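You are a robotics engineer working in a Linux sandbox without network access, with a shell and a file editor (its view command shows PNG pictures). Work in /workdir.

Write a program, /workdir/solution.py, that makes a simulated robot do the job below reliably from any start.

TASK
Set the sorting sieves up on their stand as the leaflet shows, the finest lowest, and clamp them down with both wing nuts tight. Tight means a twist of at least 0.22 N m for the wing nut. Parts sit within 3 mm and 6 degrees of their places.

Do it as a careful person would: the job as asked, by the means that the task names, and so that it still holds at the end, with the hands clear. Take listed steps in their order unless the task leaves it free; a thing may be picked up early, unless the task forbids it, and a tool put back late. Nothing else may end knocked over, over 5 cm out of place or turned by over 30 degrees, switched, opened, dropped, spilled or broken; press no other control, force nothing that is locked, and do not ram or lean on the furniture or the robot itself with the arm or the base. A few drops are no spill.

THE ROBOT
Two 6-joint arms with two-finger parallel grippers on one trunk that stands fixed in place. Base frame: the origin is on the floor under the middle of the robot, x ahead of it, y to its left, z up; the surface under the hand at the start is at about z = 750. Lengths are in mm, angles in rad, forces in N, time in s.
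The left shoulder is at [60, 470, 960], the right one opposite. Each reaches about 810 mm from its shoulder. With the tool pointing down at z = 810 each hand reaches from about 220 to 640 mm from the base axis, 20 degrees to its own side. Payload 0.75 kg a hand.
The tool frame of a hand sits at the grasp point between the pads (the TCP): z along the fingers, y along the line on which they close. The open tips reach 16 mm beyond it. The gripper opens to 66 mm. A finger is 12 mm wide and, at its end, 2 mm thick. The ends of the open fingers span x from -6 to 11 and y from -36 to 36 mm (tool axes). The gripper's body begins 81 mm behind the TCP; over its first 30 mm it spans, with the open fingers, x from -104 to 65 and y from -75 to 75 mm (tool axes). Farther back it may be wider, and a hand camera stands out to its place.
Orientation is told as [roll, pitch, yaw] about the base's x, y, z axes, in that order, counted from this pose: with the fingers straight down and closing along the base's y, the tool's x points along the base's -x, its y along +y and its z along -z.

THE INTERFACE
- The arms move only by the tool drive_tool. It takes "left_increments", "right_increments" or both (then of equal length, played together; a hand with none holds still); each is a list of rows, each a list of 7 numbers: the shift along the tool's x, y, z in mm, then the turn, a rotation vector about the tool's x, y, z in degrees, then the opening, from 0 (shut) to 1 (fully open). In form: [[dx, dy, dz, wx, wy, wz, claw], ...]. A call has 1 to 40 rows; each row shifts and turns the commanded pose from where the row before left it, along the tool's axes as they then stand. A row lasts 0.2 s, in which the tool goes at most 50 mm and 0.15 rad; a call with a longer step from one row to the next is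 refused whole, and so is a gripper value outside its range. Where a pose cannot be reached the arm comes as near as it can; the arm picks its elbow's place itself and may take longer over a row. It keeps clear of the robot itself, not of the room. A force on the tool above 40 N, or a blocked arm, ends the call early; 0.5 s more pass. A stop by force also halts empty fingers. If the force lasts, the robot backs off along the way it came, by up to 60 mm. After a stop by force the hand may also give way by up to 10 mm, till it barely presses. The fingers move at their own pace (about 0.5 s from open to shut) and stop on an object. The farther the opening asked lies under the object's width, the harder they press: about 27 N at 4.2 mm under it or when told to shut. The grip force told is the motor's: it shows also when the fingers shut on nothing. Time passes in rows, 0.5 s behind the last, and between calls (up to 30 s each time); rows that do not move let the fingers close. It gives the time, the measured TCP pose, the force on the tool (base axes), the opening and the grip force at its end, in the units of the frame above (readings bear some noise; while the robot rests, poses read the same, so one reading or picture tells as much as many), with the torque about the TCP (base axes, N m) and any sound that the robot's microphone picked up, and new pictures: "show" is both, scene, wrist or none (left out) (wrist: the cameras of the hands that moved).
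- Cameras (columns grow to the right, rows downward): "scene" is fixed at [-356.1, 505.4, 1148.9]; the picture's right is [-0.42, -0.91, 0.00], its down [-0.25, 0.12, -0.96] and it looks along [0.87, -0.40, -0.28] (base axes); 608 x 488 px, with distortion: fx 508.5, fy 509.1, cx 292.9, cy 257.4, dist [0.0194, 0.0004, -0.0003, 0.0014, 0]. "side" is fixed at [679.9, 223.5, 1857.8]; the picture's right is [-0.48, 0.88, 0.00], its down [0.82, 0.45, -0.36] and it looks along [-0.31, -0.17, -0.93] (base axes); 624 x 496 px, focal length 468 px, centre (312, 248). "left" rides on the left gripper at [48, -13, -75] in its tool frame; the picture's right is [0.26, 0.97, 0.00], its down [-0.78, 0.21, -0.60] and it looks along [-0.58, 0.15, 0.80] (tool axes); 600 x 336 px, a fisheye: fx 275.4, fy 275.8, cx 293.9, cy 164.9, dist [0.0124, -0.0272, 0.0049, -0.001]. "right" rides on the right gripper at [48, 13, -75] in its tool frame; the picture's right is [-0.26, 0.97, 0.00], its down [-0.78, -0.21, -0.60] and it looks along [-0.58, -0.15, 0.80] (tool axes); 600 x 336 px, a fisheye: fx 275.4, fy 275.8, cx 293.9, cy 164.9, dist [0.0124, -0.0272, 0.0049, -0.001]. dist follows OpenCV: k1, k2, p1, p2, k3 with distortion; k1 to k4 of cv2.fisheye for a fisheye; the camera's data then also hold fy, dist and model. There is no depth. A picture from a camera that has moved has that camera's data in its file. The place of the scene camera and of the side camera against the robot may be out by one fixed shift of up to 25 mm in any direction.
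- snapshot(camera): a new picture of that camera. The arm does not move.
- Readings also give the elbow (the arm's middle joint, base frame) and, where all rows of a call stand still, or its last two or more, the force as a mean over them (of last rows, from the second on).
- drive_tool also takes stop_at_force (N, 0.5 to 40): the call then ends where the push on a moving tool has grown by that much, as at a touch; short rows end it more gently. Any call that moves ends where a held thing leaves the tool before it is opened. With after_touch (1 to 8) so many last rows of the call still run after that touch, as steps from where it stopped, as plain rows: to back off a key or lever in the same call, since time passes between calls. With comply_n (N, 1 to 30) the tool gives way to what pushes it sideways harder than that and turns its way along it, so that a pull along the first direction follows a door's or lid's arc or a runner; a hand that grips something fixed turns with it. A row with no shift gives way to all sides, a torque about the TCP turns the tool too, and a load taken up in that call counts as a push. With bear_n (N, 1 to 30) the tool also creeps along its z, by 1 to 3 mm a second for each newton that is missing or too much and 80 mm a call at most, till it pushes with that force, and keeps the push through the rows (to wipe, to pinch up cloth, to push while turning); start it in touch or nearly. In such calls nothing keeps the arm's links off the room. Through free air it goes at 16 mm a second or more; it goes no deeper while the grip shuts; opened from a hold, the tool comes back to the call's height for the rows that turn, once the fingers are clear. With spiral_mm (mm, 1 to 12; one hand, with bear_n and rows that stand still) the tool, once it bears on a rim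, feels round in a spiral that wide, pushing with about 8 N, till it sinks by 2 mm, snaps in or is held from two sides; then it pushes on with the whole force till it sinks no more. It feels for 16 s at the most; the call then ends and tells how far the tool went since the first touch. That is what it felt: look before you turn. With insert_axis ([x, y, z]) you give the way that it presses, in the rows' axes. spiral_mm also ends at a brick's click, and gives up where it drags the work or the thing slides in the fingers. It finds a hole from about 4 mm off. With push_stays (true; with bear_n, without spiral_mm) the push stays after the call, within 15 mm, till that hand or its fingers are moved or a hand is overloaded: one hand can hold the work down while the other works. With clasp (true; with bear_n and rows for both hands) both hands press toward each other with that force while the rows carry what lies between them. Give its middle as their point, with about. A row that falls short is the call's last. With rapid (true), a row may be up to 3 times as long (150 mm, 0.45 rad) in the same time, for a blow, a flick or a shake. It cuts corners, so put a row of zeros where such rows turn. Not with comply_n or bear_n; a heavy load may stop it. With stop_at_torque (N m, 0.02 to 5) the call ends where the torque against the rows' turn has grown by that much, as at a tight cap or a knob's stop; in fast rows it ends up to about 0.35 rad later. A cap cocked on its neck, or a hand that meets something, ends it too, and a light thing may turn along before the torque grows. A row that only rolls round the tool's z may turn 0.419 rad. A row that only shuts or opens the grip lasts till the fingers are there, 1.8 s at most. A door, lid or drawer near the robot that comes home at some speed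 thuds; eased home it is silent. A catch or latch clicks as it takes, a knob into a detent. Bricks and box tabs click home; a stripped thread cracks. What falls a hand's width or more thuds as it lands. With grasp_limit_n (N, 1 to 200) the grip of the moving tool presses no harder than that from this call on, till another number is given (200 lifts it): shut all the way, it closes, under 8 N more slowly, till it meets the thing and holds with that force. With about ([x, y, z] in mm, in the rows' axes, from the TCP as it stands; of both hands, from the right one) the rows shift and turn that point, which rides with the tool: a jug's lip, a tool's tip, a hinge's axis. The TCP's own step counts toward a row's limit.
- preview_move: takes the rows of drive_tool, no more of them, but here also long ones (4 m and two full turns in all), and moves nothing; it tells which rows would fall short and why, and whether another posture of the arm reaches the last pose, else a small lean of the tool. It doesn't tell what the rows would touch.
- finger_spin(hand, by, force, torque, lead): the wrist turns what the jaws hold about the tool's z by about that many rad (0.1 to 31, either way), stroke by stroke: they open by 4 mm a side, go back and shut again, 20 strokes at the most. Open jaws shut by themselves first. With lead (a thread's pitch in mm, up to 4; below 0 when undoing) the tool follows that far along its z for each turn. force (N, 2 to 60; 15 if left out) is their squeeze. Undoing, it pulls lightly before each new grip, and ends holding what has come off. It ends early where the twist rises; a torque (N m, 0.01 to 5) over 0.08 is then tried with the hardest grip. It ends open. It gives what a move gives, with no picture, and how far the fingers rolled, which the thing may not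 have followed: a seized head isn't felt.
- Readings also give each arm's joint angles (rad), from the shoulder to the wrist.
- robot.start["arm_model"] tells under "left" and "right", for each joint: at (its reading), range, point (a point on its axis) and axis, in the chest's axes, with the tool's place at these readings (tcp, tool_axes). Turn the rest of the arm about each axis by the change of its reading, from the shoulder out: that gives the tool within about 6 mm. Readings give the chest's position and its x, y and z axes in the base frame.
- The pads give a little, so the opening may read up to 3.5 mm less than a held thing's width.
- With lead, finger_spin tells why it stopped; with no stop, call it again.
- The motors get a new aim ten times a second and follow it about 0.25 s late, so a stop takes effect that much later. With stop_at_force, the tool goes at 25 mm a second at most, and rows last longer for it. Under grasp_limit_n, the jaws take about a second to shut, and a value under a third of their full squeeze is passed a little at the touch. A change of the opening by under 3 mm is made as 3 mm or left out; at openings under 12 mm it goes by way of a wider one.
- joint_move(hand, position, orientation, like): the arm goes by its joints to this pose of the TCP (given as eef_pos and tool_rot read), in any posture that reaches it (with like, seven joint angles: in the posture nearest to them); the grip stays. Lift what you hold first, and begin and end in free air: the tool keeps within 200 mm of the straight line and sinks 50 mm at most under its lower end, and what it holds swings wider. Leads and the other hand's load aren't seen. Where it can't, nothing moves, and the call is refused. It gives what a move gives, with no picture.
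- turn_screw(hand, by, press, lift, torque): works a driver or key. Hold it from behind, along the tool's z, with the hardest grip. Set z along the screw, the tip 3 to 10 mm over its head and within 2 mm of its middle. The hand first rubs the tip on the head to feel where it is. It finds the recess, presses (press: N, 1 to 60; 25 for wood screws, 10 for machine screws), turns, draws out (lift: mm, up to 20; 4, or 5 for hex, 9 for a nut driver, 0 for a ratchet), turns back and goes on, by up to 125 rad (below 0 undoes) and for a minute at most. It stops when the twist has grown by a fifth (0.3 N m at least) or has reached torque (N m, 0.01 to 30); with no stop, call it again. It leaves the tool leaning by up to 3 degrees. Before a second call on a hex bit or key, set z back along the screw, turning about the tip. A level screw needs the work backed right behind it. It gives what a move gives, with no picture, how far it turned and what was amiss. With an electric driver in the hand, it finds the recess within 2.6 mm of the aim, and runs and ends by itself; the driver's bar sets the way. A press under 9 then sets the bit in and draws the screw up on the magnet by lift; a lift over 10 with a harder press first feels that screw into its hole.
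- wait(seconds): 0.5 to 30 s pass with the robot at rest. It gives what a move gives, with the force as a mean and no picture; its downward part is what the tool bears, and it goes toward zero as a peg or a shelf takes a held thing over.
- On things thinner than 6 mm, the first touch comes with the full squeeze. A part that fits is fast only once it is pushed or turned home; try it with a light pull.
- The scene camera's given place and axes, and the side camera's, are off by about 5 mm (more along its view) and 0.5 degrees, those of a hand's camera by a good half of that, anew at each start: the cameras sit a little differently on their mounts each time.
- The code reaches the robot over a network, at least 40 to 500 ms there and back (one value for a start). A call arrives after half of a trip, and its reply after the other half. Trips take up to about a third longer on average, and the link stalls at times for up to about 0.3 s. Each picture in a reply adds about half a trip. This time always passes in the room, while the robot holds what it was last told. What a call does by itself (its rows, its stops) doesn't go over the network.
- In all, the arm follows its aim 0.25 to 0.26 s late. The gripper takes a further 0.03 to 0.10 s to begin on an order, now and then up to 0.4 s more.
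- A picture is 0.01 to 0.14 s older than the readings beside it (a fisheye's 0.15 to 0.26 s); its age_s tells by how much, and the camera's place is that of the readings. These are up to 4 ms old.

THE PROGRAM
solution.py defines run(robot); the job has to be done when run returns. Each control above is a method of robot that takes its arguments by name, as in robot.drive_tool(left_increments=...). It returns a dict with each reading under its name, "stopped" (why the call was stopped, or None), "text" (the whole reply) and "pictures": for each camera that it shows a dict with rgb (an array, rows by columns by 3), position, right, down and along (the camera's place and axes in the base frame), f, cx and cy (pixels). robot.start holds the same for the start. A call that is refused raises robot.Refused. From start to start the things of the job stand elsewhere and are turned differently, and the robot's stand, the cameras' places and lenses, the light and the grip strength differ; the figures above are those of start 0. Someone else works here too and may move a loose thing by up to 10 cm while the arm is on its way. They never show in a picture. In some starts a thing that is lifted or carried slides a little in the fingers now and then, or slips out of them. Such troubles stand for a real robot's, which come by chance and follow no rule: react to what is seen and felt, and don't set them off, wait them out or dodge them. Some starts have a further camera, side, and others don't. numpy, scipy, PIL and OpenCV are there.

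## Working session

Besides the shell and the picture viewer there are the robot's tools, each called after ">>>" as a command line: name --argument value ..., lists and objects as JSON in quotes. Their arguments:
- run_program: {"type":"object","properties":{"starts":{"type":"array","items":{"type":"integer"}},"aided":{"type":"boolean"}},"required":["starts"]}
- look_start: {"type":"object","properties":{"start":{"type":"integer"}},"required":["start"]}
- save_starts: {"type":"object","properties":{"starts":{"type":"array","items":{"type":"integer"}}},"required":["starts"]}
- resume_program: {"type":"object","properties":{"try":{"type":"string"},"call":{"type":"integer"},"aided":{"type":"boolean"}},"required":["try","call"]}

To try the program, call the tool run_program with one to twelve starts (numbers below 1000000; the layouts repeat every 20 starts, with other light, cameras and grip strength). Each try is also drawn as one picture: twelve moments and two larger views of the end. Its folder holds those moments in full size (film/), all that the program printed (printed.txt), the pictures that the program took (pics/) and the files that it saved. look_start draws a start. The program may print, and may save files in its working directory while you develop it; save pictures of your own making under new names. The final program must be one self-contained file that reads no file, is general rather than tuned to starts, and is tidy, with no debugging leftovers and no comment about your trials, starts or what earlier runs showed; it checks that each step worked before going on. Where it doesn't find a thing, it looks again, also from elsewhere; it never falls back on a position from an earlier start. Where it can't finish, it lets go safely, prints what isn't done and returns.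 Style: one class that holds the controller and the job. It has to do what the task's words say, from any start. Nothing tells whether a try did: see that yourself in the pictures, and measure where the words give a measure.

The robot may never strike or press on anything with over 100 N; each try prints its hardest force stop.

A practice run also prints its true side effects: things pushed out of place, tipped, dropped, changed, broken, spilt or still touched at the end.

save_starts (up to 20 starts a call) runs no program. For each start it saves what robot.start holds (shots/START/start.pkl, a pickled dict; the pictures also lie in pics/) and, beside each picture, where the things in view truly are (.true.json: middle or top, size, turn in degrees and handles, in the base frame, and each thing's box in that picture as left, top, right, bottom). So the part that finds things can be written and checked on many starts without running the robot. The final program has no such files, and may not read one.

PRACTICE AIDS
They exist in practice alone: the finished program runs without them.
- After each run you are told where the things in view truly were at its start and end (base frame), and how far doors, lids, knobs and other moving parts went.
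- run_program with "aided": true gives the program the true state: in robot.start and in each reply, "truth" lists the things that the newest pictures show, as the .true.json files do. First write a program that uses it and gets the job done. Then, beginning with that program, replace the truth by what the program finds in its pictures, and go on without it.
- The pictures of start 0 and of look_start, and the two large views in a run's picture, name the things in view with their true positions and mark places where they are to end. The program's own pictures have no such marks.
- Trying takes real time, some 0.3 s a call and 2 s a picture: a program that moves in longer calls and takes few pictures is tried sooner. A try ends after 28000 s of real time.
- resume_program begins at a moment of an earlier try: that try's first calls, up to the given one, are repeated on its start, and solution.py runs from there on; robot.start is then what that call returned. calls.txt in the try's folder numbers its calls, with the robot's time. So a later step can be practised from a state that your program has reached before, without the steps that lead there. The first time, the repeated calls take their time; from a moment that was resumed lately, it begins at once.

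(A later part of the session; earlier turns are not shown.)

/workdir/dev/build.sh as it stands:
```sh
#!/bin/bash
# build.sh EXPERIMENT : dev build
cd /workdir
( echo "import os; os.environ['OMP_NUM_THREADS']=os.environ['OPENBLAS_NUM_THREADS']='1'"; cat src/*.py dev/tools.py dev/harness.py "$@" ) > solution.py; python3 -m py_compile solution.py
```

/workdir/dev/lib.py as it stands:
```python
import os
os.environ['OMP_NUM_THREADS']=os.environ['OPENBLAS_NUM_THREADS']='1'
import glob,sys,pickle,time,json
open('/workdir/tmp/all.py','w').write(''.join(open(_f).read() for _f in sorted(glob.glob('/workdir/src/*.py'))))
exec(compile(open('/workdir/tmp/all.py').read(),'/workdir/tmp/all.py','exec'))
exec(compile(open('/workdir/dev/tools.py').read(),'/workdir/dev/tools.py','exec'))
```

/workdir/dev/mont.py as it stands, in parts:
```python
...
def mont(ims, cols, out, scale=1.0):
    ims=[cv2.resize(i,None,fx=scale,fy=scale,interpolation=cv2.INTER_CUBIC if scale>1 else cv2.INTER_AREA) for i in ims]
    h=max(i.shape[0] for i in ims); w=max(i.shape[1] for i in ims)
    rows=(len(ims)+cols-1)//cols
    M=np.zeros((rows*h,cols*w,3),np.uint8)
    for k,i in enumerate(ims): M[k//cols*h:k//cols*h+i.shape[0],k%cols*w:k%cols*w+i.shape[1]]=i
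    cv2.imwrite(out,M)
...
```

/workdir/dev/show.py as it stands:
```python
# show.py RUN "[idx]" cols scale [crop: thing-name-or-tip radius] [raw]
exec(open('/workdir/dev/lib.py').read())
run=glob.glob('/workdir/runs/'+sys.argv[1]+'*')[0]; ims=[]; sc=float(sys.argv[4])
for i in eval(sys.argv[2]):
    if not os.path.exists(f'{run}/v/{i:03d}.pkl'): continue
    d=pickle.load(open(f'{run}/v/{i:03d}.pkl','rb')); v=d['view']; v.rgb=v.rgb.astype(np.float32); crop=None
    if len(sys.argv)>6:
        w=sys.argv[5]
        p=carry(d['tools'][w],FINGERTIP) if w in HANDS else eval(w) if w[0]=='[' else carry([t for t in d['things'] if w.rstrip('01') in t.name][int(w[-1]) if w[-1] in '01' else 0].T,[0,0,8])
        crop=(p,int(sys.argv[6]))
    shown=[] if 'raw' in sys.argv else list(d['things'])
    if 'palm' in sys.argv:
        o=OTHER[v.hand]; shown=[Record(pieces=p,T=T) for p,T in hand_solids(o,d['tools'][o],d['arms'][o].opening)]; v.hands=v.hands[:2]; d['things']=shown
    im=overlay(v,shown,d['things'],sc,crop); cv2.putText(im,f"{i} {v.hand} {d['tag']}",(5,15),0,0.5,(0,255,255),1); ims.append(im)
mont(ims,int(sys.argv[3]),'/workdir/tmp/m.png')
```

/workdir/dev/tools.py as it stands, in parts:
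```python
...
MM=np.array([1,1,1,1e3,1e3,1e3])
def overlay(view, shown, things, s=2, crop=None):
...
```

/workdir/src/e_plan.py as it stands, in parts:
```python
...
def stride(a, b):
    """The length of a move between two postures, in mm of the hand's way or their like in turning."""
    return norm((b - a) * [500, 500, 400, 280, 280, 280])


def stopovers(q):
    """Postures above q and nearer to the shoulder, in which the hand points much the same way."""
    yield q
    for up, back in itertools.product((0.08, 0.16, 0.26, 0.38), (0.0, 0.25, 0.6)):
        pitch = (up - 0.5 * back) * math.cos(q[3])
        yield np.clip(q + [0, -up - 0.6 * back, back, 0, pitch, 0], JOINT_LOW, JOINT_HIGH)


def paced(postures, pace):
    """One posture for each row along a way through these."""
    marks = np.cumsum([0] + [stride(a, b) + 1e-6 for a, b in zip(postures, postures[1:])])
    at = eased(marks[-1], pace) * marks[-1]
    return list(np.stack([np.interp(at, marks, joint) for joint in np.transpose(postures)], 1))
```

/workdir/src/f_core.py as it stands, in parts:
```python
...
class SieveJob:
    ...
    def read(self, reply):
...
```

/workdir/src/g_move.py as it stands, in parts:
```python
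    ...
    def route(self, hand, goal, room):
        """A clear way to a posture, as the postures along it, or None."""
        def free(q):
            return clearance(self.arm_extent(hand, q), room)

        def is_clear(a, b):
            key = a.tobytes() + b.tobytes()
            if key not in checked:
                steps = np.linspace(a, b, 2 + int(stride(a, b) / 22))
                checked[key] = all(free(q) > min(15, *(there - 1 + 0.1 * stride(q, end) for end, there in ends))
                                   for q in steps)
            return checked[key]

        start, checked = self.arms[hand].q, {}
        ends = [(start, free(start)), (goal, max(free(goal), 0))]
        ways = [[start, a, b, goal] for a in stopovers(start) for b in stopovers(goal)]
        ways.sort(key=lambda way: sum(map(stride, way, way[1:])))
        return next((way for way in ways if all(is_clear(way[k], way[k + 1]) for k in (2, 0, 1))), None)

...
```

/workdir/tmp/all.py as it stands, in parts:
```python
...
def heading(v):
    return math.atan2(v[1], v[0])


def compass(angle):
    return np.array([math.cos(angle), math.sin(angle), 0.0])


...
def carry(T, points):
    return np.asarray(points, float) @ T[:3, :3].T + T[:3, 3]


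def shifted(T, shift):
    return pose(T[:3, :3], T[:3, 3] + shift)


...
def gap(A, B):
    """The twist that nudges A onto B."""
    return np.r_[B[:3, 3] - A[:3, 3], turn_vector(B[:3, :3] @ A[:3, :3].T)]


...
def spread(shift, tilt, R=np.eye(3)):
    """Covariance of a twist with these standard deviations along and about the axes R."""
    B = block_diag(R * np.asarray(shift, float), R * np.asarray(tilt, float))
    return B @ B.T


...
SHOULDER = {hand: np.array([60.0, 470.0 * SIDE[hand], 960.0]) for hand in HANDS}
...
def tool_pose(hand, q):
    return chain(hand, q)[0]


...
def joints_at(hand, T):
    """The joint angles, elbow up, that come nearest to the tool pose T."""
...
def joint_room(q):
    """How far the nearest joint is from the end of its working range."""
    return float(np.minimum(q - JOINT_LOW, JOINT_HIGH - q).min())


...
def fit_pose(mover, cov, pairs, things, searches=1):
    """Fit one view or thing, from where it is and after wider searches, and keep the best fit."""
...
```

>>> run_program --starts '[19,8]' --aided true

```text
start 19: the program crashed; ended at 46 s after 23 calls; force stops 0; side effects: sv pan is still touched; picture: runs/013_start19/film.png
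truly, at the start (base frame, mm): catch pan middle [480.0, -275.0, 776.0], turned -90.0 degrees; fine sieve middle [375.0, 125.0, 776.0], turned -65.0 degrees; medium sieve middle [335.0, -161.0, 776.0], turned 87.0 degrees; coarse sieve middle [480.0, 235.0, 776.0], turned -15.0 degrees; sieve lid middle [329.0, 253.0, 774.0], turned 100.0 degrees; clamp yoke middle [360.0, -20.0, 764.0], turned -90.0 degrees; wing nut middle [485.0, -160.0, 768.0], turned -90.0 degrees; wing nut middle [393.0, -245.0, 766.0], turned 58.0 degrees; sieve board middle [425.0, -20.0, 754.0], turned -90.0 degrees; sieve stand middle [475.0, -20.0, 838.0], turned -90.0 degrees; cord lock barrel middle [595.0, 61.0, 758.0], turned 119.0 degrees; cord lock plunger middle [583.0, 120.0, 754.0], turned 10.0 degrees; cord lock barrel middle [602.0, 87.0, 758.0], turned -33.0 degrees; cord lock plunger middle [584.0, 142.0, 754.0], turned -132.0 degrees; cord lock barrel middle [608.0, 45.0, 758.0], turned 121.0 degrees; cord lock barrel middle [616.0, 69.0, 758.0], turned 16.0 degrees
truly, at the end (base frame, mm): catch pan middle [478.0, -269.0, 807.0], turned -92.0 degrees; fine sieve middle [375.0, 125.0, 776.0], turned -65.0 degrees; medium sieve middle [335.0, -161.0, 776.0], turned 87.0 degrees; coarse sieve middle [480.0, 235.0, 776.0], turned -15.0 degrees; sieve lid middle [329.0, 253.0, 774.0], turned 100.0 degrees; clamp yoke middle [360.0, -20.0, 764.0], turned -90.0 degrees; wing nut middle [485.0, -160.0, 768.0], turned -90.0 degrees; wing nut middle [394.0, -243.0, 766.0], turned 59.0 degrees; sieve leaflet middle [565.0, -490.0, 883.0], turned -165.0 degrees; sieve stand middle [475.0, -20.0, 838.0], turned -90.0 degrees; sieve board middle [425.0, -20.0, 754.0], turned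 -90.0 degrees; frosted stock box middle [716.0, -128.0, 820.0], turned -93.0 degrees; cord lock barrel middle [536.0, 352.0, 758.0], turned -149.0 degrees; cord lock plunger middle [573.0, 335.0, 754.0], turned -53.0 degrees; cord lock barrel middle [576.0, 351.0, 758.0], turned 106.0 degrees; cord lock plunger middle [578.0, 311.0, 754.0], turned -29.0 degrees
   look#1 c4 t4 left truth_start 0.81/151 [ -5.    0.5  -5.7  49.3 -65.7 -57.2]
   look#2 c6 t8 left truth_start 0.82/461 [ 1.4  1.3 -1.7 -1.4 -0.8  5.5]
   look#3 c8 t13 left truth_start 0.85/243 [ 0.4 -1.6  0.4 -0.4 -3.1 -1.9]
[ 3.48 -0.73  1.29  1.45 -0.58 -2.38]
   look#4 c10 t15 right truth_start 0.87/142 [ -4.2   1.1  -5.1 -33.4 -22.3 -19. ]
   look#5 c12 t19 right truth_start 0.80/457 [ 2.5 -3.  -0.6  6.7  6.4 -5.2]
   look#6 c14 t24 right truth_start 0.92/255 [ 1.4  2.   1.2  4.6 -0.6  3.3]
[ 3.78  1.2   0.95  0.93 -0.34 -1.99]
===== catch pan
right lean 30.0 cam below
   look#7 c16 t31 left run 0.78/445 [-0.2  0.2 -0.1  1.   6.   0.2]
   look#8 c18 t35 right pick 0.87/30 [ 0.7  0.5  1.1 -1.1 -1.2 -1.1]
part [-0.46 -0.37  0.44 -0.   -0.    0.  ] 0.986764277692165 57
picked t40 tip [ 446.05 -291.44  808.07] F [ 0.1 -1.1 -5.6] M [ 0.11 -0.15  0.01] w 2.2 32.6 e [-7. 27. 19. -1. -5.  4.] 
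[([477.0, -270.0, 806.0], -92.0, 2, [787.0, 824.0])]
Traceback (most recent call last):
  File "solution.py", line 1091, in run
    j.travel(h,shifted(m.goal,16*Z)@inverse(a.grip))
    ~~~~~~~~^^^^^^^^^^^^^^^^^^^^^^^^^^^^^^^^^^^^^^^^
  File "solution.py", line 921, in travel
    raise Setback(f'no clear way for the {hand} arm')
<run_path>.Setback: no clear way for the right arm

start 8: the program crashed; ended at 55 s after 26 calls; force stops 0; side effects: sv pan is still touched; picture: runs/013_start8/film.png
truly, at the start (base frame, mm): catch pan middle [580.0, -275.0, 776.0], turned -90.0 degrees; fine sieve middle [475.0, 125.0, 776.0], turned -65.0 degrees; medium sieve middle [475.0, -170.0, 776.0], turned -40.0 degrees; coarse sieve middle [590.0, 228.0, 776.0], turned 5.0 degrees; sieve lid middle [474.0, 267.0, 774.0], turned 85.0 degrees; clamp yoke middle [460.0, -20.0, 764.0], turned -90.0 degrees; wing nut middle [515.0, -280.0, 766.0], turned -81.0 degrees; wing nut middle [440.0, -300.0, 766.0], turned -81.0 degrees; sieve leaflet middle [665.0, -490.0, 883.0], turned -165.0 degrees; sieve board middle [525.0, -20.0, 754.0], turned -90.0 degrees; sieve stand middle [575.0, -20.0, 838.0], turned -90.0 degrees
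truly, at the end (base frame, mm): catch pan middle [569.0, -270.0, 804.0], turned -90.0 degrees; fine sieve middle [475.0, 125.0, 776.0], turned -65.0 degrees; medium sieve middle [475.0, -170.0, 776.0], turned -40.0 degrees; coarse sieve middle [590.0, 228.0, 776.0], turned 5.0 degrees; sieve lid middle [474.0, 267.0, 774.0], turned 85.0 degrees; clamp yoke middle [460.0, -20.0, 764.0], turned -90.0 degrees; wing nut middle [515.0, -280.0, 766.0], turned -81.0 degrees; wing nut middle [440.0, -300.0, 766.0], turned -81.0 degrees; sieve stand middle [575.0, -20.0, 838.0], turned -90.0 degrees; sieve board middle [525.0, -20.0, 754.0], turned -90.0 degrees; frosted stock box middle [816.0, -128.0, 820.0], turned -93.0 degrees; sieve leaflet middle [665.0, -490.0, 883.0], turned -165.0 degrees; cord lock plunger middle [685.0, 46.0, 754.0], turned -74.0 degrees; cord lock barrel middle [708.0, 45.0, 758.0], turned 121.0 degrees; cord lock plunger middle [677.0, 62.0, 754.0], turned -98.0 degrees; cord lock barrel middle [695.0, 61.0, 758.0], turned 119.0 degrees
   look#1 c4 t4 left truth_start 0.85/220 [ 9.3  3.9  3.8 -9.2 46.8 42.1]
   look#2 c6 t8 left truth_start 0.80/373 [-2.7 -6.2  0.8 -6.  10.5  0.6]
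   look#3 c8 t14 left truth_start 0.69/341 [-0.9  1.4 -0.5 -0.2 -5.9 -2.2]
[-4.6   0.47 -0.17  1.77 -0.55  0.14]
   look#4 c10 t17 right truth_start 0.72/263 [  1.2   3.1  -1.6 -20.8  -6.8   2.6]
   look#5 c12 t22 right truth_start 0.77/380 [-3.  -1.3 -0.1 -8.   2.9 -0.5]
   look#6 c14 t27 right truth_start 0.76/344 [ 0.6  0.9 -0.1  0.8 -2.   4.5]
[ 1.75  3.34  0.49 -1.36  1.17 -0.3 ]
===== catch pan
right lean 40.0 cam below
   look#7 c16 t34 left run 0.80/433 [ 0.2  0.9 -0.3 -3.9  2.6  1.2]
   look#8 c18 t39 right pick 0.95/23 [-0.  -0.1  0.1  0.4  0.4 -1.5]
part [-0.99 -2.15  0.46 -0.   -0.    0.  ] 0.8803134282267343 85
picked t49 tip [ 592.14 -243.73  804.49] F [ 7.9  5.3 -6.1] M [ 0.02 -0.09  0.03] w 2.5 32.1 e [-4. 41. -2.  6.  2. -1.] 
[([570.0, -271.0, 803.0], -90.0, 4, [782.0, 824.0])]
Traceback (most recent call last):
  File "solution.py", line 1091, in run
    j.travel(h,shifted(m.goal,16*Z)@inverse(a.grip))
    ~~~~~~~~^^^^^^^^^^^^^^^^^^^^^^^^^^^^^^^^^^^^^^^^
  File "solution.py", line 921, in travel
    raise Setback(f'no clear way for the {hand} arm')
<run_path>.Setback: no clear way for the right arm
```

```bash
cd /workdir && python3 - <<'EOF'
s=open('/workdir/src/e_plan.py').read()
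i=s.index('def stopovers'); k=s.index('def paced')
s=s[:i]+'''def stopovers(hand, q):
    """The posture q, and others that have the hand higher or nearer to the robot."""
    T = tool_pose(hand, q)
    inward = compass(heading(SHOULDER[hand] - T[:3, 3]))
    shifts = itertools.product((0, 50, 110, 175), (0, 50, 100), (0, 90))
    others = [joints_at(hand, shifted(T, up * Z - back * X + near * inward)) for up, back, near in shifts][1:]
    return [q] + [other for other in others if joint_room(other) > 0]


'''+s[k:]
open('/workdir/src/e_plan.py','w').write(s)
s=open('/workdir/src/g_move.py').read()
s=s.replace("""                steps = np.linspace(a, b, 2 + int(stride(a, b) / 22))
""","""                steps = np.random.default_rng(0).permutation(np.linspace(a, b, 2 + int(stride(a, b) / 22)))
""")
s=s.replace("""        ways = [[start, a, b, goal] for a in stopovers(start) for b in stopovers(goal)]
""","""        ways = [[start, a, b, goal] for a, b in itertools.product(stopovers(hand, start), stopovers(hand, goal))]
""")
s=s.replace("min(15, *(there - 1 + 0.1 * stride(q, end)","min(14, *(0.7 * there - 1 + 0.07 * stride(q, end)")
s=s.replace("ends = [(start, free(start)), (goal, max(free(goal), 0))]","ends = [(start, min(free(start), 1.5 * free(start))), (goal, max(free(goal), 0))]")
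open('/workdir/src/g_move.py','w').write(s)
EOF
dev/build.sh dev/e8.py
```

```text
(no output)
```

>>> run_program --starts '[19,8]' --aided true

```text
start 19: the program ran to its end; ended at 230 s after 169 calls; force stops 0; side effects: none; picture: runs/014_start19/film.png
truly, at the start (base frame, mm): catch pan middle [480.0, -275.0, 776.0], turned -90.0 degrees; fine sieve middle [375.0, 125.0, 776.0], turned -65.0 degrees; medium sieve middle [335.0, -161.0, 776.0], turned 87.0 degrees; coarse sieve middle [480.0, 235.0, 776.0], turned -15.0 degrees; sieve lid middle [329.0, 253.0, 774.0], turned 100.0 degrees; clamp yoke middle [360.0, -20.0, 764.0], turned -90.0 degrees; wing nut middle [485.0, -160.0, 768.0], turned -90.0 degrees; wing nut middle [393.0, -245.0, 766.0], turned 58.0 degrees; sieve board middle [425.0, -20.0, 754.0], turned -90.0 degrees; sieve stand middle [475.0, -20.0, 838.0], turned -90.0 degrees; cord lock barrel middle [595.0, 61.0, 758.0], turned 119.0 degrees; cord lock plunger middle [583.0, 120.0, 754.0], turned 10.0 degrees; cord lock barrel middle [602.0, 87.0, 758.0], turned -33.0 degrees; cord lock plunger middle [584.0, 142.0, 754.0], turned -132.0 degrees; cord lock barrel middle [608.0, 45.0, 758.0], turned 121.0 degrees; cord lock barrel middle [616.0, 69.0, 758.0], turned 16.0 degrees
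truly, at the end (base frame, mm): catch pan middle [475.0, -21.0, 789.0], turned -47.0 degrees; fine sieve middle [475.0, -20.0, 817.0], turned 42.0 degrees; medium sieve middle [474.0, -19.0, 845.0], turned -81.0 degrees; coarse sieve middle [474.0, -19.0, 873.0], turned 21.0 degrees; sieve lid middle [473.0, -18.0, 899.0], turned -19.0 degrees; clamp yoke middle [360.0, -20.0, 764.0], turned -90.0 degrees; wing nut middle [485.0, -160.0, 768.0], turned -90.0 degrees; wing nut middle [394.0, -243.0, 766.0], turned 59.0 degrees; sieve stand middle [475.0, -20.0, 838.0], turned -90.0 degrees; sieve board middle [425.0, -20.0, 754.0], turned -90.0 degrees; cord lock plunger middle [577.0, 62.0, 754.0], turned -98.0 degrees; cord lock plunger middle [585.0, 46.0, 754.0], turned -74.0 degrees; cord lock barrel middle [595.0, 61.0, 758.0], turned 119.0 degrees; cord lock plunger middle [585.0, 75.0, 754.0], turned -100.0 degrees; frosted stock box middle [716.0, -128.0, 820.0], turned -93.0 degrees; cord lock barrel middle [608.0, 45.0, 758.0], turned 121.0 degrees
t185 left measure 0.87/56 [ 0.  -0.1 -0.1 -0.1 -0.4  0. ]
   look#44 c133 t185 right measure 0.90/270 [-0.  -0.1 -0.1  0.1  0.1 -0.4]
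MEAS [ 0.11 -0.16 -0.29  3.76 -8.47 -0.  ] 0.74 116 est [474.78 -20.57 873.56] 0.7 [([474.0, -21.0, 875.0], 14.0, 5, [854.0, 897.0])]
open [([477.0, -20.0, 876.0], 21.0, 8, [851.0, 901.0])]
   look#45 c137 t189 left run 0.84/92 [-0.1  0.  -0.1 -0.   0.2 -0.2]
   look#46 c138 t189 right run 0.88/270 [ 0.  -0.1 -0.1  0.2  0.1 -0.1]
END [   3.33   -0.82    2.8   -50.15 -116.37   -0.01] 0.83 [([477.0, -20.0, 876.0], 21.0, 8, [851.0, 901.0])] [([475.0, -20.0, 838.0], -90.0, 0, [759.0, 917.0])]
===== sieve lid
left lean 30.0 cam above
   look#47 c140 t193 right run 0.62/224 [-0.   0.  -0.6 -2.4 -0.4  0.1]
   look#48 c142 t201 left pick 0.95/58 [ 0.2  0.3 -0.2 -0.   1.4  0. ]
part [ 0.22  0.76 -0.12  0.   -0.    0.  ] 0.8278551738759652 98
picked t207 tip [329.9  245.44 806.07] F [-0.1  0.6 -5.4] M [-0.08 -0.13  0.08] w 16.6 33.1 e [ 4. 28. 20. -1. -9. -9.] 
[([330.0, 243.0, 804.0], 100.0, 1, [788.0, 820.0])]
   look#49 c149 t215 left measure 0.93/175 [ 0.3 -0.5  0.3 -0.7  0.4 -0.1]
   look#50 c150 t215 right measure 0.60/208 [-0.   0.1  0.1  1.1  1.3  0.5]
MEAS [ 0.49 -1.11  0.35 15.43  9.05  0.  ] 0.86 151 est [474.54 -21.26 915.48] 1.6 [([474.0, -21.0, 915.0], -19.0, 1, [900.0, 931.0])]
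settle True 3
   look#51 c155 t219 left measure 0.94/174 [ 0.3 -0.1  0.1 -0.7 -0.8  0.2]
   look#52 c156 t219 right measure 0.63/211 [ 0.   0.1  0.   0.8 -0.   0. ]
MEAS [ 0.39 -0.14  0.19 -2.7   2.19 -0.  ] 0.86 150 est [475.44 -20.3  911.81] 0.4 [([474.0, -19.0, 911.0], -19.0, 1, [895.0, 927.0])]
settle False 5
[([474.0, -19.0, 909.0], -20.0, 1, [893.0, 926.0])]
CHECKPOINT sieve 161
down t225 tip [474.76 -18.87 901.52] F [ 2.9 -2.3  4.5] M [ 0.14  0.11 -0.08] w 16.6 32.9 e [ 4. 12.  2. -5.  6.  7.] 
   look#53 c163 t225 left measure 0.90/191 [-0.2 -0.1  0.1 -0.1  1.8  0.7]
   look#54 c164 t225 right measure 0.63/217 [-0.1  0.  -0.   0.3  0.1  0.2]
MEAS [-0.35  0.02  0.15 -2.47  2.93 -0.  ] 0.87 81 est [473.85 -18.81 899.43] 0.4 [([473.0, -18.0, 899.0], -19.0, 1, [883.0, 915.0])]
open [([473.0, -18.0, 899.0], -19.0, 0, [883.0, 914.0])]
   look#55 c168 t229 left run 0.94/191 [ 0.2  0.2 -0.1  0.5 -0.9  0.8]
   look#56 c169 t229 right run 0.63/216 [-0.   0.1 -0.   0.1  0.   0.2]
END [-1.87  1.71 -3.26  9.38 -7.91 -0.  ] 0.84 [([473.0, -18.0, 899.0], -19.0, 0, [883.0, 914.0])] [([475.0, -20.0, 838.0], -90.0, 0, [759.0, 917.0])]
CHECKPOINT stack 169

start 8: the program ran to its end; ended at 266 s after 178 calls; force stops 0; side effects: none; picture: runs/014_start8/film.png
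truly, at the start (base frame, mm): catch pan middle [580.0, -275.0, 776.0], turned -90.0 degrees; fine sieve middle [475.0, 125.0, 776.0], turned -65.0 degrees; medium sieve middle [475.0, -170.0, 776.0], turned -40.0 degrees; coarse sieve middle [590.0, 228.0, 776.0], turned 5.0 degrees; sieve lid middle [474.0, 267.0, 774.0], turned 85.0 degrees; clamp yoke middle [460.0, -20.0, 764.0], turned -90.0 degrees; wing nut middle [515.0, -280.0, 766.0], turned -81.0 degrees; wing nut middle [440.0, -300.0, 766.0], turned -81.0 degrees; sieve leaflet middle [665.0, -490.0, 883.0], turned -165.0 degrees; sieve board middle [525.0, -20.0, 754.0], turned -90.0 degrees; sieve stand middle [575.0, -20.0, 838.0], turned -90.0 degrees
truly, at the end (base frame, mm): catch pan middle [523.0, 8.0, 789.0], turned -29.0 degrees; fine sieve middle [509.0, 9.0, 814.0], turned 19.0 degrees; medium sieve middle [577.0, -11.0, 810.0], turned -116.0 degrees; coarse sieve middle [630.0, 218.0, 776.0], turned 6.0 degrees; sieve lid middle [636.0, -50.0, 774.0], turned 24.0 degrees; clamp yoke middle [460.0, -20.0, 764.0], turned -90.0 degrees; wing nut middle [516.0, -282.0, 766.0], turned -81.0 degrees; wing nut middle [441.0, -303.0, 766.0], turned -81.0 degrees; sieve stand middle [577.0, -20.0, 838.0], turned -91.0 degrees; sieve board middle [525.0, -20.0, 754.0], turned -90.0 degrees; cord lock plunger middle [677.0, 62.0, 754.0], turned -98.0 degrees; cord lock plunger middle [685.0, 46.0, 754.0], turned -74.0 degrees; cord lock barrel middle [695.0, 61.0, 758.0], turned 119.0 degrees; cord lock plunger middle [685.0, 75.0, 754.0], turned -100.0 degrees; cord lock barrel middle [708.0, 45.0, 758.0], turned 121.0 degrees; cord lock plunger middle [686.0, 96.0, 754.0], turned 163.0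 degrees
137 t214 left measure 0.83/120 [-0.1  0.  -0.3  1.6  0.7 -0.6]
   look#44 c138 t214 right measure 0.75/263 [-0.2  0.1  0.1 -0.1  0.4  0.7]
MEAS [ 0.03 -0.14  0.08  6.35  0.31  0.  ] 0.05 68 est [574.8  -20.87 856.93] 1.8 [([630.0, 218.0, 776.0], 6.0, 0, [759.0, 793.0])]
open [([630.0, 218.0, 776.0], 6.0, 0, [759.0, 793.0])]
   look#45 c142 t219 left run 0.88/121 [-0.1 -0.7 -0.3  0.1  0.5  0.1]
   look#46 c143 t219 right run 0.55/262 [-0.1 -0.   0.1 -0.5 -0.2 -0.5]
END [ -0.26  -0.06   0.13   3.07 -10.23  -0.02] 0.03 [([630.0, 218.0, 776.0], 6.0, 0, [759.0, 793.0])] [([576.0, -20.0, 838.0], -91.0, 0, [759.0, 917.0])]
===== sieve lid
left lean 40.0 cam below
   look#47 c145 t223 right run 0.72/283 [ 0.  -0.2  0.  -0.  -0.3 -0.3]
   look#48 c147 t228 left pick 0.51/273 [0.2 0.9 0.  0.3 0.  0.8]
part [ 0.08  0.13  0.13  0.    0.   -0.  ] 0.737872982430438 77
picked t238 tip [478.42 274.21 805.2 ] F [ 8.7 -2.4 -5.4] M [-0.02 -0.15  0.07] w 16.4 33.4 e [-7. 35. -2.  3. -4.  1.] 
[([479.0, 273.0, 800.0], 86.0, 1, [785.0, 816.0])]
   look#49 c156 t244 left measure 0.97/79 [-0.2 -0.9 -0.   1.4  0.4 -0.7]
   look#50 c157 t244 right measure 0.66/251 [-0.  -0.1  0.1 -0.2  0.1 -0.3]
MEAS [ 0.34 -2.2  -2.07  9.2  21.83 -0.02] 0.75 62 est [572.54 -20.97 883.99] 4.4 [([572.0, -20.0, 885.0], 146.0, 3, [867.0, 903.0])]
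settle False 5
   look#51 c164 t252 left measure 0.91/63 [ 0.  -0.2  0.2 -2.1 -0.7  0.5]
   look#52 c165 t252 right measure 0.67/262 [ 0.  -0.1  0.  -0.4 -0.2 -0.2]
MEAS [  0.07   0.39   2.14  11.58 -19.54   0.01] 0.64 161 est [576.42 -22.34 922.05] 1.7 [([577.0, -22.0, 924.0], 146.0, 2, [906.0, 941.0])]
settle False 5
[([577.0, -22.0, 920.0], 147.0, 1, [904.0, 936.0])]
CHECKPOINT sieve 170
down t260 tip [573.59 -18.25 904.63] F [ 16.  -15.8  -0.4] M [0.13 0.14 0.04] w 16.4 33.2 e [-7. 49. -9.  5. 19. -9.] 
   look#53 c172 t260 left measure 0.97/74 [-0.2  0.  -0.1  0.5 -0.4  0.6]
   look#54 c173 t260 right measure 0.64/256 [-0.1 -0.   0.1  0.1  0.6  0.5]
MEAS [  0.12  -0.08  -0.13 -21.38 -26.65   0.  ] 0.77 123 est [573.73 -18.42 899.52] 1.5 [([574.0, -18.0, 899.0], 146.0, 0, [884.0, 915.0])]
open [([636.0, -54.0, 776.0], 23.0, 169, [751.0, 801.0])]
   look#55 c177 t265 left run 0.86/67 [-0.2 -0.2 -0.1  0.5  0.7 -0.9]
   look#56 c178 t265 right run 0.67/298 [ 0.1 -0.1  0.   0.5 -0.3 -0.6]
END [ 0.37  0.1  -0.45 -2.99 28.56 -0.01] 0.06 [([636.0, -50.0, 774.0], 24.0, 180, [759.0, 789.0])] [([577.0, -20.0, 838.0], -91.0, 0, [759.0, 917.0])]
CHECKPOINT stack 178
```

```bash
cd /workdir && grep -v "look#" runs/014_start19/printed.txt | head -56 | cut -c1-170 | sed 's/\.0\([],]\)/\1/g'; echo; grep -v "look#" runs/014_start8/printed.txt | head -50 | cut -c1-170| sed 's/\.0\([],]\)/\1/g'
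```

```text
[ 3.48 -0.73  1.29  1.45 -0.58 -2.38]
[ 3.78  1.2   0.96  0.95 -0.36 -2.  ]
===== catch pan
right lean 30.0 cam below
part [-0.7  -0.48  0.42 -0.   -0.   -0.  ] 0.9617238618199233 57
picked t41 tip [ 446.15 -291.13  807.85] F [ 1.  -1.1 -5.8] M [ 0.06 -0.1  -0.01] w 2.3 33.8 e [-8. 28. 15.  5. -4.  2.] 
[([477, -270, 806], -92, 2, [787, 825])]
MEAS [ 1.96 -0.13  0.17 51.41 -1.58 -0.08] 0.66 120 est [475.74 -22.43 800.59] 2.5 [([476, -22, 800], -47, 2, [781, 819])]
settle False 5
MEAS [ 0.38 -0.2  -1.04  9.56 -1.83 -0.  ] 0.75 120 est [476.15 -19.56 796.49] 0.9 [([476, -19, 797], -46, 1, [779, 815])]
settle True 5
[([475, -20, 797], -46, 1, [779, 815])]
CHECKPOINT catch 38
down t57 tip [466.42 -54.52 793.13] F [ -6.3 -10.5   3.3] M [-0.03  0.03  0.12] w 2.2 32.8 e [-6.  7. 22.  1. -4. -1.] 
MEAS [  0.3   -0.14   0.22 -28.36 -33.92  -0.01] 0.75 120 est [474.84 -19.49 788.57] 2.6 [([475, -20, 789], -47, 1, [771, 807])]
open [([475, -19, 789], -47, 0, [771, 806])]
END [ -0.47   0.55  -1.09 -18.66  11.68  -0.02] 0.79 [([475, -19, 789], -47, 0, [771, 806])] [([475, -20, 838], -90, 0, [759, 917])]
===== fine sieve
left lean 30.0 cam above
part [-0.24  0.67  0.08 -0.   -0.    0.  ] 0.9999850120779298 60
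picked t82 tip [350.98 153.2  807.93] F [-0.9  0.6 -5.5] M [-0.05 -0.11  0.  ] w 3.4 32.5 e [-6. 34.  9.  4.  2.  1.] 
[([381, 130, 804], -64, 0, [787, 821])]
MEAS [  3.55   0.64  -0.82  12.75 -47.28   0.05] 0.92 107 est [476.8  -16.6  827.06] 2.5 [([477, -17, 828], 43, 3, [808, 847])]
settle False 5
MEAS [ -0.07  -0.58   0.24 -12.74  -2.09   0.  ] 0.93 108 est [473.81 -19.16 821.29] 0.8 [([474, -19, 822], 43, 2, [802, 841])]
settle False 5
[([474, -20, 822], 42, 3, [803, 842])]
CHECKPOINT fine 72
down t107 tip [461.27 -53.97 823.62] F [-7.  10.6  2.7] M [0.21 0.06 0.02] w 2.9 33.0 e [ 8.  9. 12. -7.  3. 14.] 
MEAS [  0.1   -0.1    0.94  -6.89 -10.76  -0.01] 0.97 105 est [475.98 -20.52 817.83] 0.9 [([476, -21, 818], 42, 1, [799, 836])]
open [([476, -20, 817], 42, 0, [799, 834])]
END [0.58 0.17 2.09 6.48 4.97 0.  ] 0.99 [([476, -20, 817], 42, 0, [799, 834])] [([475, -20, 838], -90, 0, [759, 917])]
===== medium sieve
right lean 10.0 cam above
part [-1.31 -1.87  0.33  0.    0.    0.  ] 0.9986696455086477 61
picked t132 tip [ 371.22 -170.34  810.49] F [ 1.5  0.4 -5.9] M [ 0.12 -0.17 -0.13] w 1.6 33.1 e [-7. 35. 11.  2. -3. -1.] 
[([338, -157, 807], 85, 0, [790, 825])]
MEAS [  1.94  -1.52   0.93  -4.8  -41.62   0.02] 0.77 123 est [474.25 -22.55 859.12] 2.2 [([474, -23, 858], -80, 0, [840, 875])]
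settle False 5
MEAS [-0.    0.3  -0.12  4.07 -0.31  0.  ] 0.8 125 est [475.32 -20.4  854.93] 0.3 [([475, -21, 854], -80, 2, [835, 873])]
settle True 0
[([475, -21, 854], -80, 2, [835, 873])]
CHECKPOINT medium 101
down t148 tip [438.57 -16.82 850.34] F [1.5 1.4 4.4] M [-0.16  0.05 -0.08] w 1.6 32.5 e [-6.  9. -0. -3.  3.  6.] 
MEAS [-0.09  0.29  0.18  4.61  5.42  0.  ] 0.89 125 est [475.44 -18.89 846.41] 0.5 [([475, -20, 846], -80, 2, [827, 865])]
open [([475, -19, 845], -81, 0, [827, 862])]
END [-0.27  1.12  0.49 -9.05 -1.25  0.  ] 0.93 [([475, -19, 845], -81, 0, [827, 862])] [([475, -20, 838], -90, 0, [759, 917])]
===== coarse sieve
left lean 20.0 cam above
part [ 0.05  0.42  0.3  -0.   -0.   -0.  ] 0.9997275841745121 60
picked t170 tip [449.75 256.36 810.12] F [-0.4 -0.8 -5.1] M [-0.09 -0.1  -0.02] w 2.4 33.0 e [-4. 33. 17.  2. -4.  6.] 
[([483, 240, 810], -15, 3, [790, 830])]
MEAS [  1.92  -0.59  -0.94  33.92 -66.2   -0.17] 0.77 116 est [475.84 -20.8  884.97] 4.0 [([476, -21, 886], 14, 3, [866, 907])]
settle True 3
MEAS [ 0.54  0.11 -0.53  7.74 -2.76 -0.01] 0.74 115 est [475.95 -20.24 881.26] 0.6 [([475, -21, 883], 14, 4, [862, 904])]
settle True 4

[-4.6   0.47 -0.17  1.77 -0.55  0.14]
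[ 1.75  3.34  0.5  -1.37  1.08 -0.29]
===== catch pan
right lean 40.0 cam below
part [-1.46 -1.97  0.33 -0.    0.   -0.  ] 0.8346791091699468 85
picked t47 tip [ 591.04 -245.07  802.55] F [ 9.9  7.3 -5.7] M [-0.01 -0.06 -0.02] w 2.5 33.2 e [-4. 35. 14. -4. -7. 13.] 
[([569, -272, 800], -89, 2, [780, 819])]
MEAS [  2.24   2.13   1.58   2.57 -73.87   0.01] 0.79 109 est [576.84 -19.88 802.59] 4.0 [([577, -20, 802], -29, 5, [781, 824])]
settle True 3
MEAS [-0.29 -0.15 -0.37 -2.72 -3.91  0.  ] 0.75 108 est [574.61 -19.51 796.84] 0.5 [([575, -20, 797], -29, 1, [779, 815])]
settle True 0
[([575, -20, 797], -29, 1, [779, 815])]
CHECKPOINT catch 32
down t60 tip [562.66  14.91 797.09] F [-4.7 -2.7  6.1] M [-0.2   0.03 -0.14] w 2.2 32.9 e [ 7.  6.  9. -8.  4.  9.] 
MEAS [-0.76 -0.11 -0.32 12.32 21.54  0.  ] 0.75 110 est [576.15 -19.34 792.69] 1.1 [([576, -20, 793], -29, 1, [775, 811])]
open [([575, -20, 789], -28, 0, [771, 806])]
END [-0.33  0.57  0.31 18.28 -0.13 -0.  ] 0.84 [([575, -20, 789], -28, 0, [771, 806])] [([575, -20, 838], -90, 0, [759, 917])]
===== fine sieve
left lean 40.0 cam above
part [-0.37  0.77 -0.1  -0.   -0.    0.  ] 0.8825495381479098 70
picked t89 tip [444.36 146.22 805.56] F [-2.  -0.1 -5.4] M [-0.06 -0.12  0.06] w 2.5 33.3 e [-9. 41. 12.  3.  1.  2.] 
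[([477, 129, 797], -67, 8, [772, 822])]
MEAS [   6.29   -4.57   -3.28 -102.54 -164.82    0.06] 0.83 89 est [575.12 -22.   824.79] 10.5 [([576, -22, 825], 24, 11, [798, 852])]
settle False 5
MEAS [  0.29   1.11   0.52  30.6  -17.86   0.  ] 0.88 84 est [571.4  -17.85 818.2 ] 4.1 [([571, -18, 819], 23, 3, [799, 839])]
settle False 5
[([572, -18, 818], 22, 2, [799, 837])]
CHECKPOINT fine 66
down t118 tip [549.05 -42.02 838.55] F [-3.7  3.9 -3.5] M [-0.06 -0.06 -0.08] w 2.2 33.0 e [ -7.  12.  62.  -2. -24.   1.] 
MEAS [  1.59  -2.43  -0.29 -72.93 -65.27   0.  ] 0.95 91 est [564.66 -10.12 827.81] 6.2 [([565, -10, 828], 25, 7, [806, 850])]
open [([565, -12, 823], 21, 1, [806, 841])]
END [-0.79  0.74  4.04 58.99 67.15 -0.13] 0.15 [([548, 0, 822], 21, 14, [793, 852])] [([575, -20, 838], -90, 0, [759, 917])]
===== medium sieve
right lean 30.0 cam below
part [-0.33 -0.58  0.32  0.   -0.   -0.  ] 0.901160763807514 78
picked t148 tip [ 443.64 -192.24  808.65] F [-0.1  0.4 -6. ] M [ 0.09 -0.13 -0.03] w 2.8 33.1 e [ 5. 31. 24.  0. -8. -7.] 
[([477, -176, 805], -38, 0, [787, 822])]
MEAS [  1.3    2.31  -0.13  -8.46 -12.92   0.  ] 0.69 111 est [575.49 -16.13 862.37] 0.8 [([575, -16, 863], -98, 0, [845, 880])]
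settle False 5
MEAS [ 0.19 -0.3   0.58 -7.34 -5.03 -0.  ] 0.69 108 est [575.73 -20.48 859.86] 0.6 [([575, -21, 860], -97, 0, [842, 877])]
settle False 5
[([575, -19, 859], -98, 0, [842, 877])]
CHECKPOINT medium 101
down t168 tip [546.44   1.78 861.69] F [12.9  8.9  5. ] M [-0.37  0.07 -0.08] w 2.8 32.9 e [ -7.  26. -12.  -8.   8.  -0.] 
MEAS [  0.06  -0.5    0.68 -13.46  -7.43   0.  ] 0.68 110 est [577.49 -18.5  858.15] 1.5 [([577, -19, 858], -97, 2, [840, 877])]
open [([570, -17, 844], -108, 41, [798, 889])]
END [ 0.22 -0.21  0.74 10.16 22.35  0.03] 0.08 [([567, -25, 810], -123, 90, [756, 863])] [([575, -20, 838], -90, 0, [759, 917])]
===== coarse sieve
left lean 40.0 cam below
part [-0.14  0.62  0.25 -0.   -0.   -0.  ] 0.8422052389096483 65
```

```bash
cd /workdir && grep -A8 "===== coarse" runs/014_start8/printed.txt | cut -c1-170; grep -A12 "===== coarse" runs/014_start19/printed.txt | grep look# | cut -c1-60;  python3 - <<'EOF'
exec(open('/workdir/dev/lib.py').read())
for c in ('catch','fine','medium','coarse','sieve'):
    n,d=pickle.load(open(f'/workdir/runs/014_start8/ck_{c}.pkl','rb'))
    for h,a in d['arms'].items():
        if a.held: print(c,h,a.q,joints_at(h,a.aim),a.lag[1]*1e3,a.lag[-1]*1e3)
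EOF
python3 dev/show.py 014_start19 "[39,40,41,42]" 2 1.3
```

```text
===== coarse sieve
left lean 40.0 cam below
   look#37 c111 t180 right run 0.76/277 [2.  0.6 0.6 1.1 5.6 1.3]
   look#38 c113 t184 left pick 0.47/357 [ 0.3 -0.1 -0.1  0.3  0.2  1. ]
part [-0.14  0.62  0.25 -0.   -0.   -0.  ] 0.8422052389096483 65
picked t193 tip [575.97 226.11 838.15] F [-2.5  0.1 -3.8] M [-0.06 -0.14  0.04] w 0.0 26.5 e [-6. 34. 15.  3.  6.  4.] 
[([629.0, 218.0, 776.0], 6.0, 0, [759.0, 793.0])]
   look#39 c122 t199 left measure 0.90/95 [-0.2 -0.5  0.  -0.7  0.7 -2.2]
   look#40 c123 t199 right measure 0.62/261 [-0.3 -0.2 -0.  -0.3  0.9  0.2]
   look#37 c111 t159 right run 0.83/294 [ 1.4  1.   1.5  4.7
   look#38 c113 t164 left pick 0.91/40 [ 0.1  0.8  0.4  0.5 
   look#39 c119 t175 left measure 0.77/77 [-0.4 -0.4 -0.2 -0
   look#40 c120 t175 right measure 0.89/262 [-0.2 -0.  -0.1 
   look#41 c125 t179 left measure 0.91/58 [ 0.3 -0.1 -0.  -0
   look#42 c126 t179 right measure 0.92/266 [-0.  -0.2 -0.1 
catch right [ 0.81  1.01  0.87 -0.24  0.64  0.47] [ 0.81  0.99  0.86 -0.24  0.63  0.47] [-4.19 13.38  9.11  0.98  1.49 -4.16] [ 5.68 30.48 15.01  4.98  5.49  4.84]
fine left [-0.87  1.22  0.36  0.19  0.99  2.82] [-0.87  1.29  0.25  0.18  1.07  2.82] [ -8.31 -95.03  24.47  10.56 -67.3  -20.68] [  5.56   3.94 124.23  14.56 -63.3  -11.68]
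medium right [ 0.71  0.94  0.75  0.24  0.96 -0.41] [ 0.71  0.91  0.75  0.25  0.96 -0.42] [-6.42  7.6  -3.24 -5.69  2.63 -1.35] [ 4.69 35.83 11.16 -1.69  6.63  7.65]
coarse left [-0.76  0.95  0.79 -0.33  0.74  0.51] [-0.76  0.91  0.78 -0.33  0.74  0.51] [ -5.97 -39.87   6.64  -3.51  -3.28  -0.37] [ 8.71 39.74 91.87  0.49  0.72  8.63]
sieve left [-0.79  0.91  0.69  0.07  0.81  0.02] [-0.79  0.88  0.72  0.07  0.79  0.02] [ -6.43   6.74 -16.06  -3.75  12.72  -3.08] [ 8.04 49.79 87.33  0.25 16.72  5.92]
```

View /workdir/tmp/m.png

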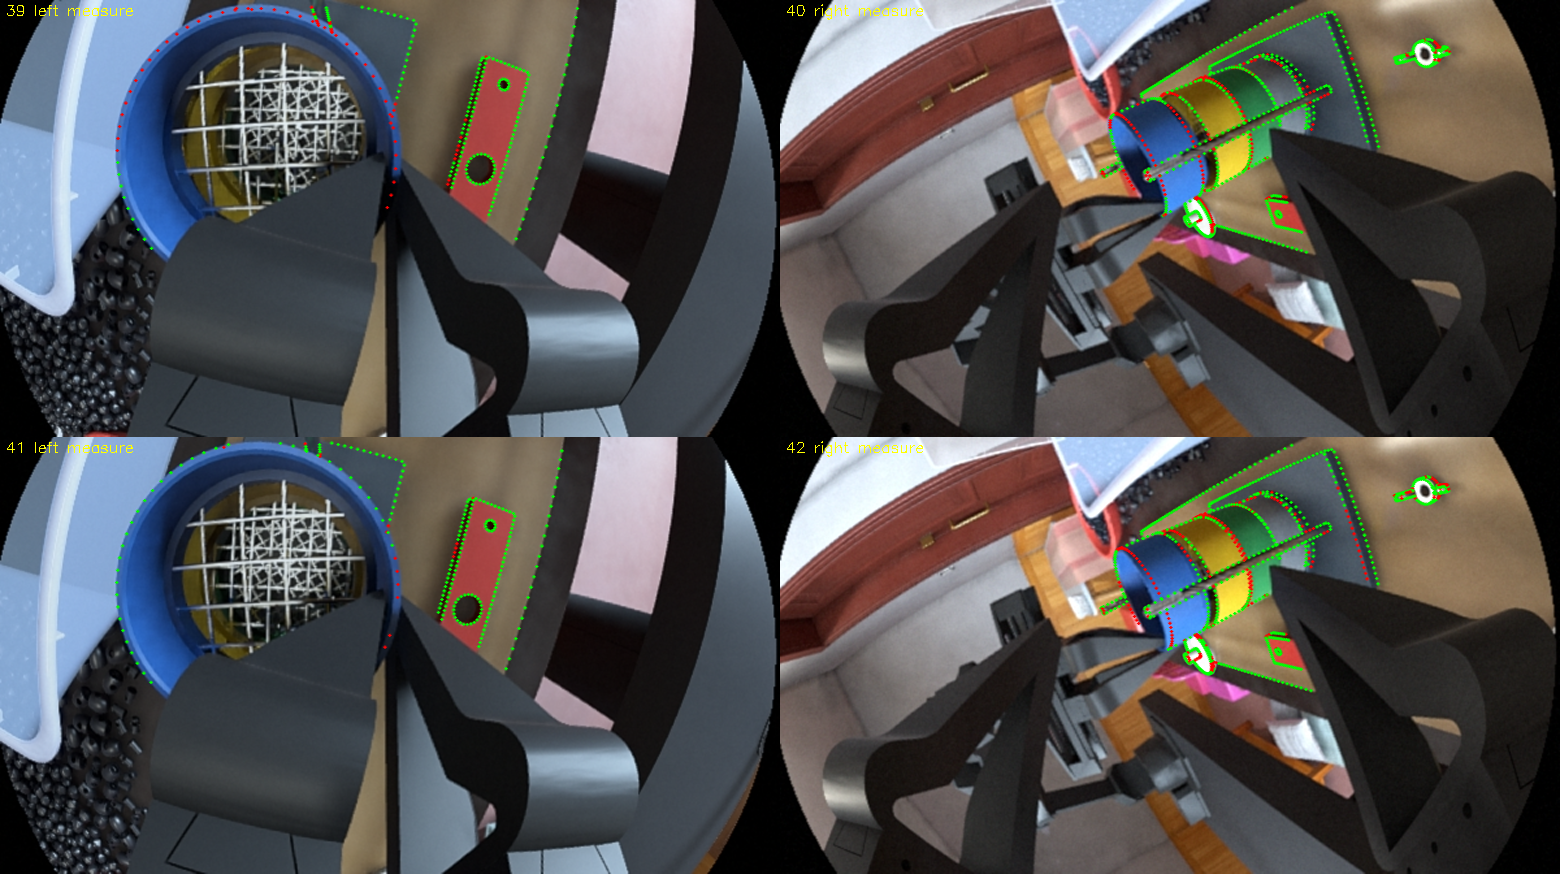

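```bash
cd /workdir
cat > tmp/t_m.py <<'EOF'
exec(open('/workdir/dev/lib.py').read())
def load(run,i):
    d=pickle.load(open(glob.glob(f'/workdir/runs/{run}*')[0]+f'/v/{i:03d}.pkl','rb')); d['view'].rgb=d['view'].rgb.astype(np.float32); return d
a,b=load('014_start19',41),load('014_start19',42); things=b['things']; p=[t for t in things if t.name=='coarse sieve'][0]
vs=[a['view'],b['view']]
T0=p.T
f=fit_pose(p,spread(3,(.08,.08,1e-4)),[(v,p) for v in vs],things,6); print(gap(T0,p.T)*MM,f.share,np.sqrt(np.diag(f.cov))*MM,[t for t in b['truth'] if 'coarse' in t['name']])
mont([overlay(vs[0],[p],things,3,(carry(p.T,20*Z),120)),overlay(vs[1],[p],things,6,(carry(p.T,20*Z),60))],2,'/workdir/tmp/m.png')
EOF
python3 tmp/t_m.py
```

```text
[  0.8   -0.3   -0.34 -13.14 -31.79   0.03] 0.751344999037952 [ 0.38  0.33  0.28 13.74 16.8   0.1 ] [{'name': 'coarse sieve', 'centre': [475.0, -21.0, 883.0], 'size': [77.0, 77.0, 34.0], 'yaw': 14.0, 'tilt': 4, 'foot_top_z': [862.0, 904.0]}]
```

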